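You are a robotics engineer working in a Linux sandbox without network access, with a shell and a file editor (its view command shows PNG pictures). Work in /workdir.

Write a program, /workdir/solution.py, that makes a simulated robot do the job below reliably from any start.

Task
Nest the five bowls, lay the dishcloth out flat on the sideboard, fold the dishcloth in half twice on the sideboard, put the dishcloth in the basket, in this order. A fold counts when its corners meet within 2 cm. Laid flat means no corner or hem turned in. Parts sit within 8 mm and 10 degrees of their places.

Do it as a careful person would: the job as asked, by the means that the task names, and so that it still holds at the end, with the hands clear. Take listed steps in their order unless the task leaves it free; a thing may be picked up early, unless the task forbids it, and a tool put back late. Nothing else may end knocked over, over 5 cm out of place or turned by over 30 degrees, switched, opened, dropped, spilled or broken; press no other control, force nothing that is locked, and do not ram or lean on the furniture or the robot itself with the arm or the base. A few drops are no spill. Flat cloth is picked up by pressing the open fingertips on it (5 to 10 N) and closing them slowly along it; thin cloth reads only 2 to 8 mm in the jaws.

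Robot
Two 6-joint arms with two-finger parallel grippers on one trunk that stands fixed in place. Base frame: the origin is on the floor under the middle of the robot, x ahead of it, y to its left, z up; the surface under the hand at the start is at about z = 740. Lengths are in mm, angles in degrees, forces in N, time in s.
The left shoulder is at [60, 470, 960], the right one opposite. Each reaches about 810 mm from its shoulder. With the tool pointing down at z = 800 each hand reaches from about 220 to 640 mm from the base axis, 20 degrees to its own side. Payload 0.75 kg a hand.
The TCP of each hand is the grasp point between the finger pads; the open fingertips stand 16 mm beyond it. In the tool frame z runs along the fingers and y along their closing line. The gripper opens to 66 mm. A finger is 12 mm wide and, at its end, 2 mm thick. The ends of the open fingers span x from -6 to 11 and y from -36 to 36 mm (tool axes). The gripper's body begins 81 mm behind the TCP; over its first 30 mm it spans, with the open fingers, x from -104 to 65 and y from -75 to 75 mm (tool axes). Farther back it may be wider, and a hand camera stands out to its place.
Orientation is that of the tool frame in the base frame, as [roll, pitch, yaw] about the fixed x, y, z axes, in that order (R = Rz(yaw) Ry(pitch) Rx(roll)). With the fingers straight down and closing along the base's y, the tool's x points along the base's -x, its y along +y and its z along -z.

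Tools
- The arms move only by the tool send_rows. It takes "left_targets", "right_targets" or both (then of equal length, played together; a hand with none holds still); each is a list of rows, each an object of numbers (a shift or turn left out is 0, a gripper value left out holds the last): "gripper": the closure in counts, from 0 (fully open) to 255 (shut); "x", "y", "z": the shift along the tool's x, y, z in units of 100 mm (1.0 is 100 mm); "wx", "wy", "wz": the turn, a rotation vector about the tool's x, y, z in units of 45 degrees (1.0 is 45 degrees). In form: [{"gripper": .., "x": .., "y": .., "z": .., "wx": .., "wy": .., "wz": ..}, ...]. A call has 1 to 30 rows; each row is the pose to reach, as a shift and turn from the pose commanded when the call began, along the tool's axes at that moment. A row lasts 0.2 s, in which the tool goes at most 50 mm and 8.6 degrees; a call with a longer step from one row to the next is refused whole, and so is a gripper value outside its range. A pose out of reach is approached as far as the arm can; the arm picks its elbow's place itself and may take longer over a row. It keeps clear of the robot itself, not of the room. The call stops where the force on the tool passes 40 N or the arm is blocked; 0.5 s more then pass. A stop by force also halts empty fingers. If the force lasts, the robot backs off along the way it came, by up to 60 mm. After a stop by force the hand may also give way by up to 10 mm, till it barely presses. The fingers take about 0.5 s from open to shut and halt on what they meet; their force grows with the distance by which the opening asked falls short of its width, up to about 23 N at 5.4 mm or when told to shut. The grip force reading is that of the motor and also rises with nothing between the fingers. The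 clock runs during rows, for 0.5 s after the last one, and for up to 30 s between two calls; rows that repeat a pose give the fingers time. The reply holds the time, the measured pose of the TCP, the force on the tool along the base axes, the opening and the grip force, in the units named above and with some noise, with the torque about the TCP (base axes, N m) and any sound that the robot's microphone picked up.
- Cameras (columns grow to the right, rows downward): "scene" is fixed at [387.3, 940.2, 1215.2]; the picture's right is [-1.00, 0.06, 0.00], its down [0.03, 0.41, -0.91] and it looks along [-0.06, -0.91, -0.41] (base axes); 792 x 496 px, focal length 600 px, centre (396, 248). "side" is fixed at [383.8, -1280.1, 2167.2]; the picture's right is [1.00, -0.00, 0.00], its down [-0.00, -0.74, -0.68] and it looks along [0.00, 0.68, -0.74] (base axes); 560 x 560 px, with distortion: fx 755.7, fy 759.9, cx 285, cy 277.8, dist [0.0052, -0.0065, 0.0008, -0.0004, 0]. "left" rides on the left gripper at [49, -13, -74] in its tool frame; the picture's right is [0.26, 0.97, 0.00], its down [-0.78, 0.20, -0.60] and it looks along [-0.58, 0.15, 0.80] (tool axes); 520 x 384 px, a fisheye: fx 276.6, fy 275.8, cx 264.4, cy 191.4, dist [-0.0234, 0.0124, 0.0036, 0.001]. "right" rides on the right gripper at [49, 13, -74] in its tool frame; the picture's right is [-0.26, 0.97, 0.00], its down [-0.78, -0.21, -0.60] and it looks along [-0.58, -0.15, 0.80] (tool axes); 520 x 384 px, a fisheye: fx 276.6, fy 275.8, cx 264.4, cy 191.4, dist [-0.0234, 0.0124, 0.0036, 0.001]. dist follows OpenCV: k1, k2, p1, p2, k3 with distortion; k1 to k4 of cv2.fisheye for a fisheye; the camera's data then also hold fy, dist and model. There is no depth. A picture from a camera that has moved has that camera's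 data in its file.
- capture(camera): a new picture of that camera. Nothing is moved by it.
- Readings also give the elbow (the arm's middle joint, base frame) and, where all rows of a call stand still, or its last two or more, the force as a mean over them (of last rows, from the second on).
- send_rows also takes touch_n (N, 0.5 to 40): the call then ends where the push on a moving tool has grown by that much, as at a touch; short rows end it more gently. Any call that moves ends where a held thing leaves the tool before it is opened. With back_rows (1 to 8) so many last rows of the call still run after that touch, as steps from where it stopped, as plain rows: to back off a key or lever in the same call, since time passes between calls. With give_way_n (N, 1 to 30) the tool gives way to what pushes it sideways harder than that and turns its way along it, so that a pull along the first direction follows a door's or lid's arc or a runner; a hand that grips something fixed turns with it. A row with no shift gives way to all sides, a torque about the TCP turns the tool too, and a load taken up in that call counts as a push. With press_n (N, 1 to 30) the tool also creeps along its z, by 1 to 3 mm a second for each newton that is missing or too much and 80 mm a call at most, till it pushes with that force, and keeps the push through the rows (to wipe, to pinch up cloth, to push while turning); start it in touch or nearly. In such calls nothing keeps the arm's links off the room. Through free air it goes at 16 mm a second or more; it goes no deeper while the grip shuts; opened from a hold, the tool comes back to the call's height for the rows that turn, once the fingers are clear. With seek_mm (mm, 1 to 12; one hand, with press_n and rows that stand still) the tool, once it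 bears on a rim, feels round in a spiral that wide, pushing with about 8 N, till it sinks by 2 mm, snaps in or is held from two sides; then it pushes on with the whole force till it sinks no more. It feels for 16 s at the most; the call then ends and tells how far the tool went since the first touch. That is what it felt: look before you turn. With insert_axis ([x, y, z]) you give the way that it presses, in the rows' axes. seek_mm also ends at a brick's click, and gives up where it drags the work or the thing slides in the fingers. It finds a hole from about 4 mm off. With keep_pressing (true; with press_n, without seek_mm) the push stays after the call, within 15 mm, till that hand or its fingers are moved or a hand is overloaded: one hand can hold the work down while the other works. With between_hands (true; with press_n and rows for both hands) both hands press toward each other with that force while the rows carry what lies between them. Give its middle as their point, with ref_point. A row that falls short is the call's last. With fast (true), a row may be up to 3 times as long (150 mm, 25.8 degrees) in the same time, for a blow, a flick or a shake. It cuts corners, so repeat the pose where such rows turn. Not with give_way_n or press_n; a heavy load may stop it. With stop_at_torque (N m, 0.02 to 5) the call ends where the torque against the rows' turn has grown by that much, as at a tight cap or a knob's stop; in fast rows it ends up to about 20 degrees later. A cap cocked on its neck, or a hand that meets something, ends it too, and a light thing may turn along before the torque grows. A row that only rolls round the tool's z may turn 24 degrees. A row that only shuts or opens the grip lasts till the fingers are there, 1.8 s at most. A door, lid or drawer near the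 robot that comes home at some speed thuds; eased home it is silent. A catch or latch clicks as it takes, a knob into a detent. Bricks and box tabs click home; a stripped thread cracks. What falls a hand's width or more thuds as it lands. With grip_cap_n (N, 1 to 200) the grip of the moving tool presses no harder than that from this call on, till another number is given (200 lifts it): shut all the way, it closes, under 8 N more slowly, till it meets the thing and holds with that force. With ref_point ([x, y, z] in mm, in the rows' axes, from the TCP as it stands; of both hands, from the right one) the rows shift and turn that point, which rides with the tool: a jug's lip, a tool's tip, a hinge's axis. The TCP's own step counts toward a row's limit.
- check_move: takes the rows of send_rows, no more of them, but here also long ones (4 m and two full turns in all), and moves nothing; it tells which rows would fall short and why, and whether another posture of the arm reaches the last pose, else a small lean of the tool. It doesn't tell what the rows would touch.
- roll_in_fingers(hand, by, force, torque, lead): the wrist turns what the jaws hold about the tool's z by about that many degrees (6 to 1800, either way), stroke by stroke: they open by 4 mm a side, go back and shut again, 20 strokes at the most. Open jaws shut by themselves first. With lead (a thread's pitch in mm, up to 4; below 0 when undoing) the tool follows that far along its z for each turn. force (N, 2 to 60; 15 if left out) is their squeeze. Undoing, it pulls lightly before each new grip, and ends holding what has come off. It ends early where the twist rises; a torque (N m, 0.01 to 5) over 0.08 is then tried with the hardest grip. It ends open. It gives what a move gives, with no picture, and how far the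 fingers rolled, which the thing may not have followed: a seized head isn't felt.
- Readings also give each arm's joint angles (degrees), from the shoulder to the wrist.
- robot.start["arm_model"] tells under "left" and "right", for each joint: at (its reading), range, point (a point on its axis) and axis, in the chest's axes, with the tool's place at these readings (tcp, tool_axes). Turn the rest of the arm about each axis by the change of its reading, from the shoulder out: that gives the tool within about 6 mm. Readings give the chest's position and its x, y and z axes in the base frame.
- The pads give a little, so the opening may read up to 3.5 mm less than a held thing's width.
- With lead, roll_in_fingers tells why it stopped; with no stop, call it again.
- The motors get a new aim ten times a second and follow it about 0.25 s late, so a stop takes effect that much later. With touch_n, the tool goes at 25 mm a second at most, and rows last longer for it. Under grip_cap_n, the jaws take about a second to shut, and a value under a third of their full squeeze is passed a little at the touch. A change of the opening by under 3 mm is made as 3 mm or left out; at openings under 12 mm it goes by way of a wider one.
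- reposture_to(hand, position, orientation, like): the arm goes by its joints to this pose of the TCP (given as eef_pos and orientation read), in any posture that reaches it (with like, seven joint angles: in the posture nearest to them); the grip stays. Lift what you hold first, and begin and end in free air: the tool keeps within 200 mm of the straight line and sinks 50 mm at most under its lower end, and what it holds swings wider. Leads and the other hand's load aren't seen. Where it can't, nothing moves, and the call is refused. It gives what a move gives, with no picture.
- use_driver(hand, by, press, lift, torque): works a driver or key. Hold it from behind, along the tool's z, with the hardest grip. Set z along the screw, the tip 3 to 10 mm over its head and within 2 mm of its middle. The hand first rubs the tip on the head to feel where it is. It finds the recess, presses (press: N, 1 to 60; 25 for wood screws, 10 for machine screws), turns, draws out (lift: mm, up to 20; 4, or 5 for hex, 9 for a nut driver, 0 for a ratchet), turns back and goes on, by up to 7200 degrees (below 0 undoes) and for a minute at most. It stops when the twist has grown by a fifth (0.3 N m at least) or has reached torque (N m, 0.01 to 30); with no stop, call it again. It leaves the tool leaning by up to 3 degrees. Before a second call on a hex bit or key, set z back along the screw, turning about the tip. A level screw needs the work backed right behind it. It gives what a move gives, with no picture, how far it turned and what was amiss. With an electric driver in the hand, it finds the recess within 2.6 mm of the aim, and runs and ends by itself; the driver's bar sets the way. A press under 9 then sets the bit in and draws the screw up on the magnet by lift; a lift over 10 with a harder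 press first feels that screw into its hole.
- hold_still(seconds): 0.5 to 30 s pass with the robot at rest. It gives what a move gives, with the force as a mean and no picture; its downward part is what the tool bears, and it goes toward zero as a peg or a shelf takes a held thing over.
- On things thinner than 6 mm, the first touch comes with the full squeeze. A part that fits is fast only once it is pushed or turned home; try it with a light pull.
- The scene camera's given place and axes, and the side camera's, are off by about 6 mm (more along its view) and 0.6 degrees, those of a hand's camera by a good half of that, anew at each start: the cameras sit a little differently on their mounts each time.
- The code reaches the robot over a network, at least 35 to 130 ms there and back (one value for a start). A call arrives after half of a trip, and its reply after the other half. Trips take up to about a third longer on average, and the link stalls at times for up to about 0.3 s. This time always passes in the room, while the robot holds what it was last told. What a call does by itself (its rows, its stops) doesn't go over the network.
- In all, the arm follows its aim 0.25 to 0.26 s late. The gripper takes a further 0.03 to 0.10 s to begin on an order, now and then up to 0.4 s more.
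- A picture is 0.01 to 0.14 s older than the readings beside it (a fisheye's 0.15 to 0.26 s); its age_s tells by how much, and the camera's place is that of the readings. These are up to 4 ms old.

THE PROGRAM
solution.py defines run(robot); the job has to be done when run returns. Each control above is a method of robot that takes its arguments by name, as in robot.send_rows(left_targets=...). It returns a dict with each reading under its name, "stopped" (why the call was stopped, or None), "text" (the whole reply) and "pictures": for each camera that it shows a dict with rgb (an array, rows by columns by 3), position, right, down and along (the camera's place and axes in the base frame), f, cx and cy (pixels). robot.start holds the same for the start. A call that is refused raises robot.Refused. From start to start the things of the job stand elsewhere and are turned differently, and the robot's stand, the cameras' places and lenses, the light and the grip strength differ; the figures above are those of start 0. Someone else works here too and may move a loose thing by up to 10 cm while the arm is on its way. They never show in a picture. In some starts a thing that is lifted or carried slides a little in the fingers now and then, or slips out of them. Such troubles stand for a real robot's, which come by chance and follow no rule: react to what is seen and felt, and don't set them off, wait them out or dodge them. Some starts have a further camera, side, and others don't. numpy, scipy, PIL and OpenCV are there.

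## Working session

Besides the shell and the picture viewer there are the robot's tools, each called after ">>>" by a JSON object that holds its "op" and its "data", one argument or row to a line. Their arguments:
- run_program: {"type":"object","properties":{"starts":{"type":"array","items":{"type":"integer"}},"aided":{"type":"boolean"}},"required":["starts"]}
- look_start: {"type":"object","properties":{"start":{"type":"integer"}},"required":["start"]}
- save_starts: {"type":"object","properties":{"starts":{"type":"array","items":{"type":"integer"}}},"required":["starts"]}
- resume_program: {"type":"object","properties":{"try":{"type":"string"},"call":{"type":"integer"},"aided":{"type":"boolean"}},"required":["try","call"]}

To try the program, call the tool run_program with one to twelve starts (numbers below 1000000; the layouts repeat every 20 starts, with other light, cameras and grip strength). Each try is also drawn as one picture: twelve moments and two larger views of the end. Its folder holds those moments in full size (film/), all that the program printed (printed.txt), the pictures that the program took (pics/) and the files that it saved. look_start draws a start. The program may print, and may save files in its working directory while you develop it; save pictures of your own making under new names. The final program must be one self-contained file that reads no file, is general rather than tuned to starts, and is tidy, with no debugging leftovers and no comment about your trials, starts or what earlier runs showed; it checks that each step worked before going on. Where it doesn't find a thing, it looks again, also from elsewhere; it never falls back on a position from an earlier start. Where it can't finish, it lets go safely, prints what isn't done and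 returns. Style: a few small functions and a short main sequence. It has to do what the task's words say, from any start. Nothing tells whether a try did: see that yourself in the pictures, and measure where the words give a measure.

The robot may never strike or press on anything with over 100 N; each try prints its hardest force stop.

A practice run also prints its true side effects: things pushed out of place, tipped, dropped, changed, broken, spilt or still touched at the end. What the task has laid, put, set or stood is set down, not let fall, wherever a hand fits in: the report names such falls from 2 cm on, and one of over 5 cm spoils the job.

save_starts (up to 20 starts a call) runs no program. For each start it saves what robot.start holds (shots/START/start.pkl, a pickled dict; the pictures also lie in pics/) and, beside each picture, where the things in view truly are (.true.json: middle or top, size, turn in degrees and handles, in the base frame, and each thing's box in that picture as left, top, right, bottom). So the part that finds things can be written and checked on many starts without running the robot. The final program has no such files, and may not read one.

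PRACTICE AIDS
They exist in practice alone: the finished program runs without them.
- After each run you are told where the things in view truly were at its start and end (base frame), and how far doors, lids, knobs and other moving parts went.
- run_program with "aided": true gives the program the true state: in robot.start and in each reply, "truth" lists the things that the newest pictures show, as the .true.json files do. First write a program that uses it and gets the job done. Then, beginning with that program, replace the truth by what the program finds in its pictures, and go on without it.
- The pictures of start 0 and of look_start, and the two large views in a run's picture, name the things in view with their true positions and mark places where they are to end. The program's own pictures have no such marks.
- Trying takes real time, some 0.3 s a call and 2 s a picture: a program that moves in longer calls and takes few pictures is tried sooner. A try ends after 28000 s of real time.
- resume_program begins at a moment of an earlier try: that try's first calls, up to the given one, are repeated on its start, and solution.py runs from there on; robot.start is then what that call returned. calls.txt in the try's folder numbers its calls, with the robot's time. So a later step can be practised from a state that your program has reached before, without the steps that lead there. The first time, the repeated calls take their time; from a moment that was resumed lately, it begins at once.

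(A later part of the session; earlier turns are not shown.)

View /workdir/v/a.jpg

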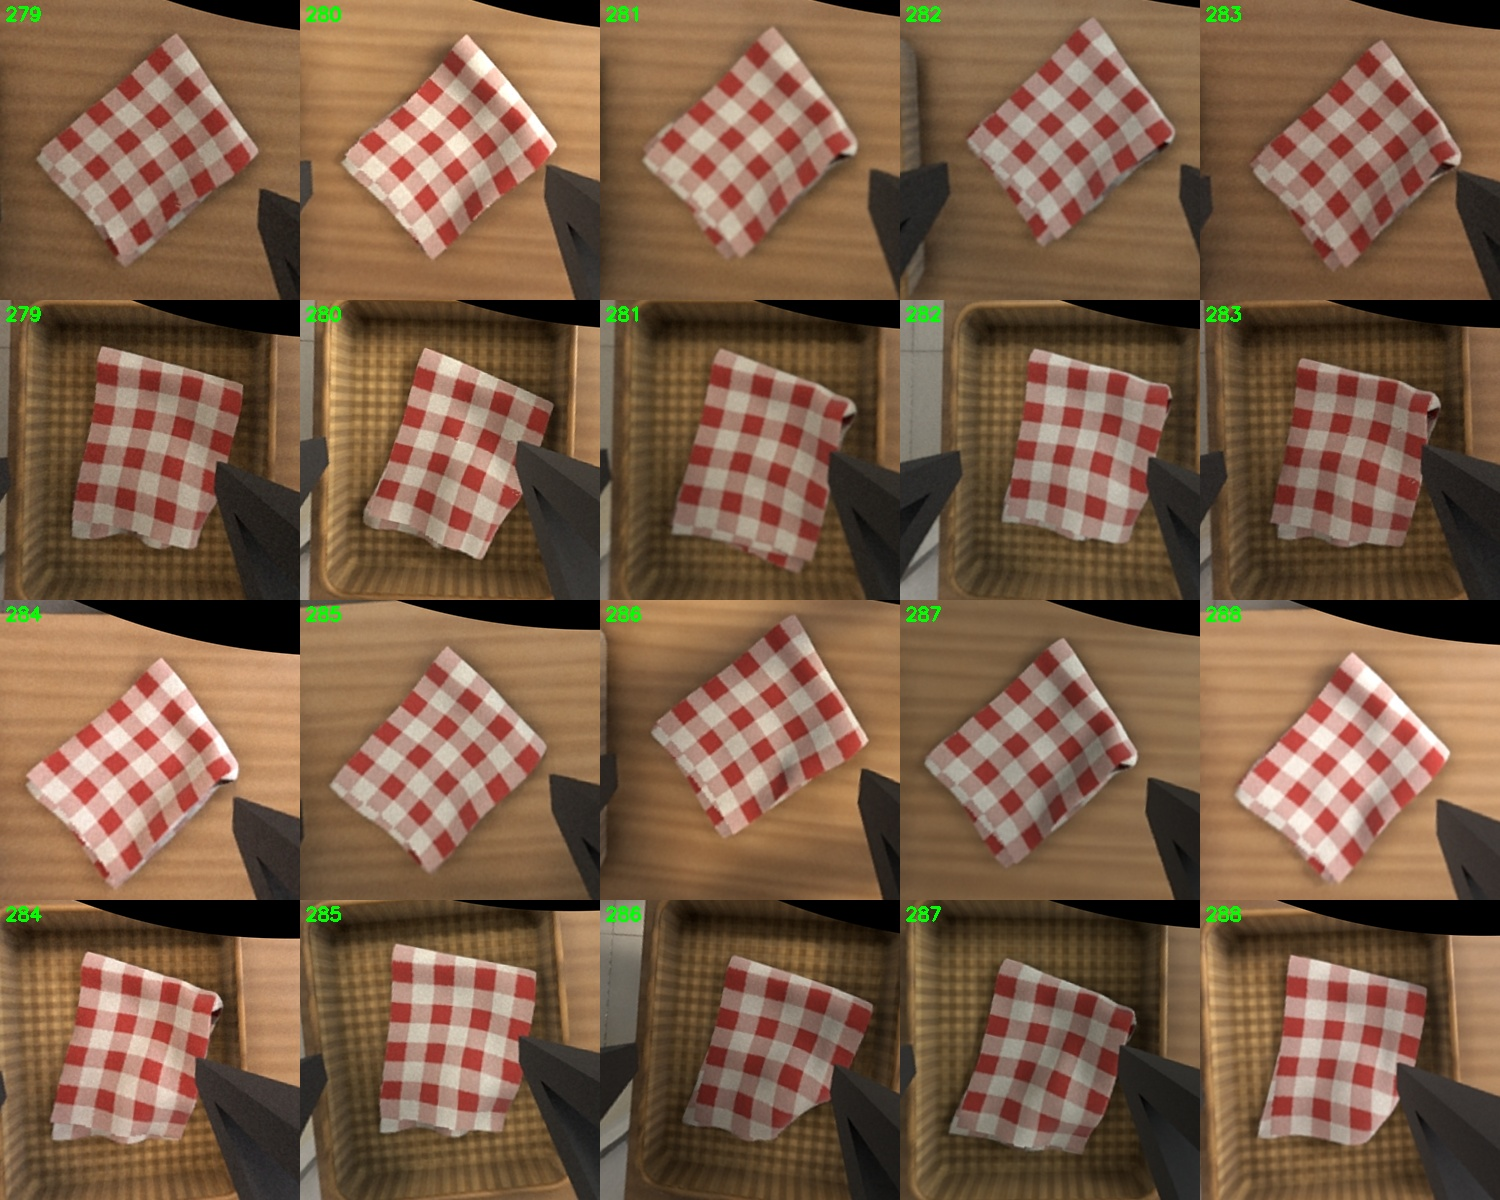

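View /workdir/runs/110_start280/film.png

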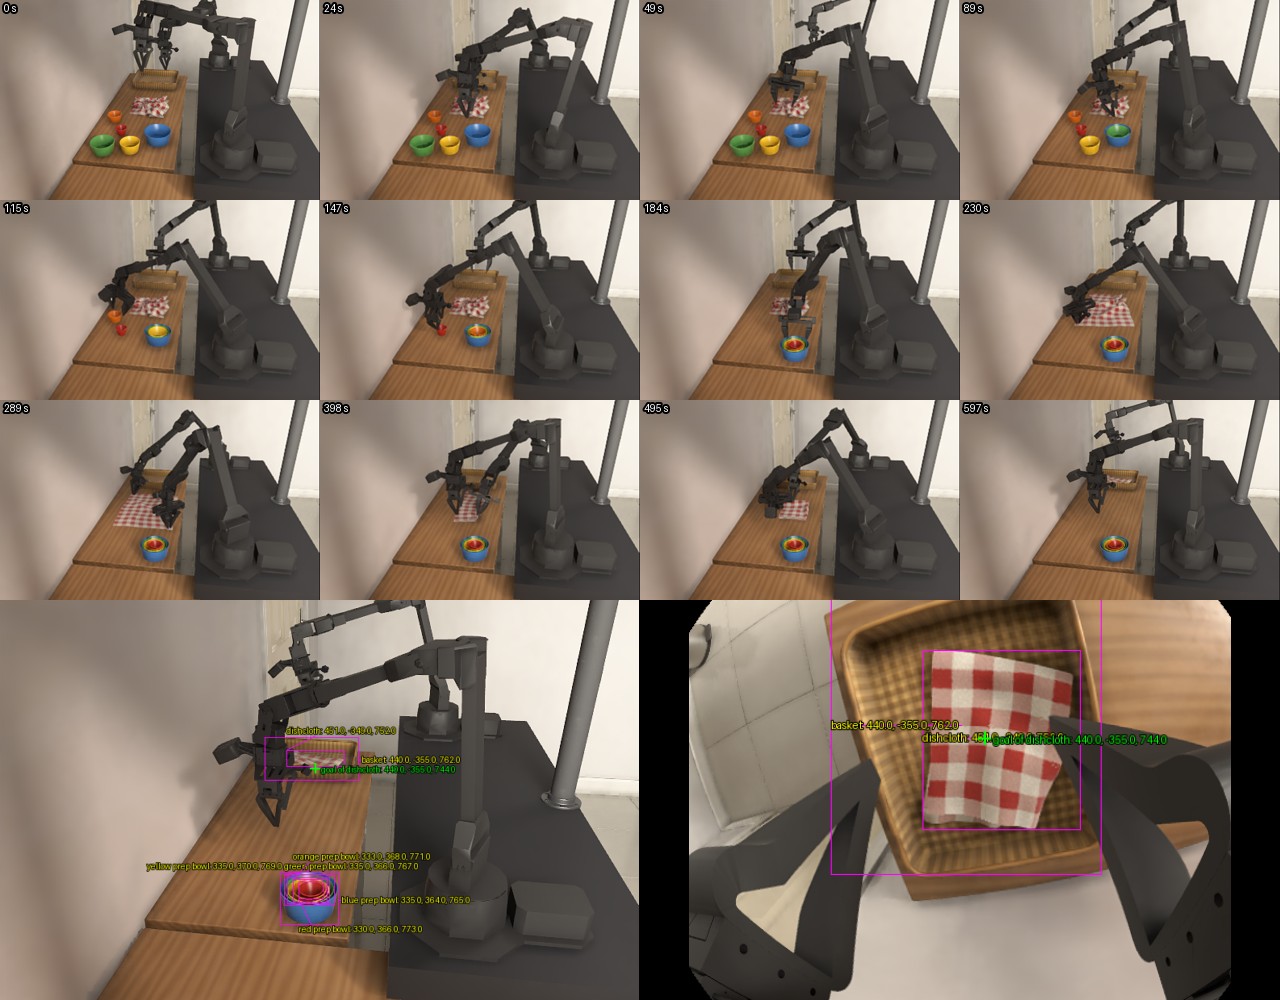

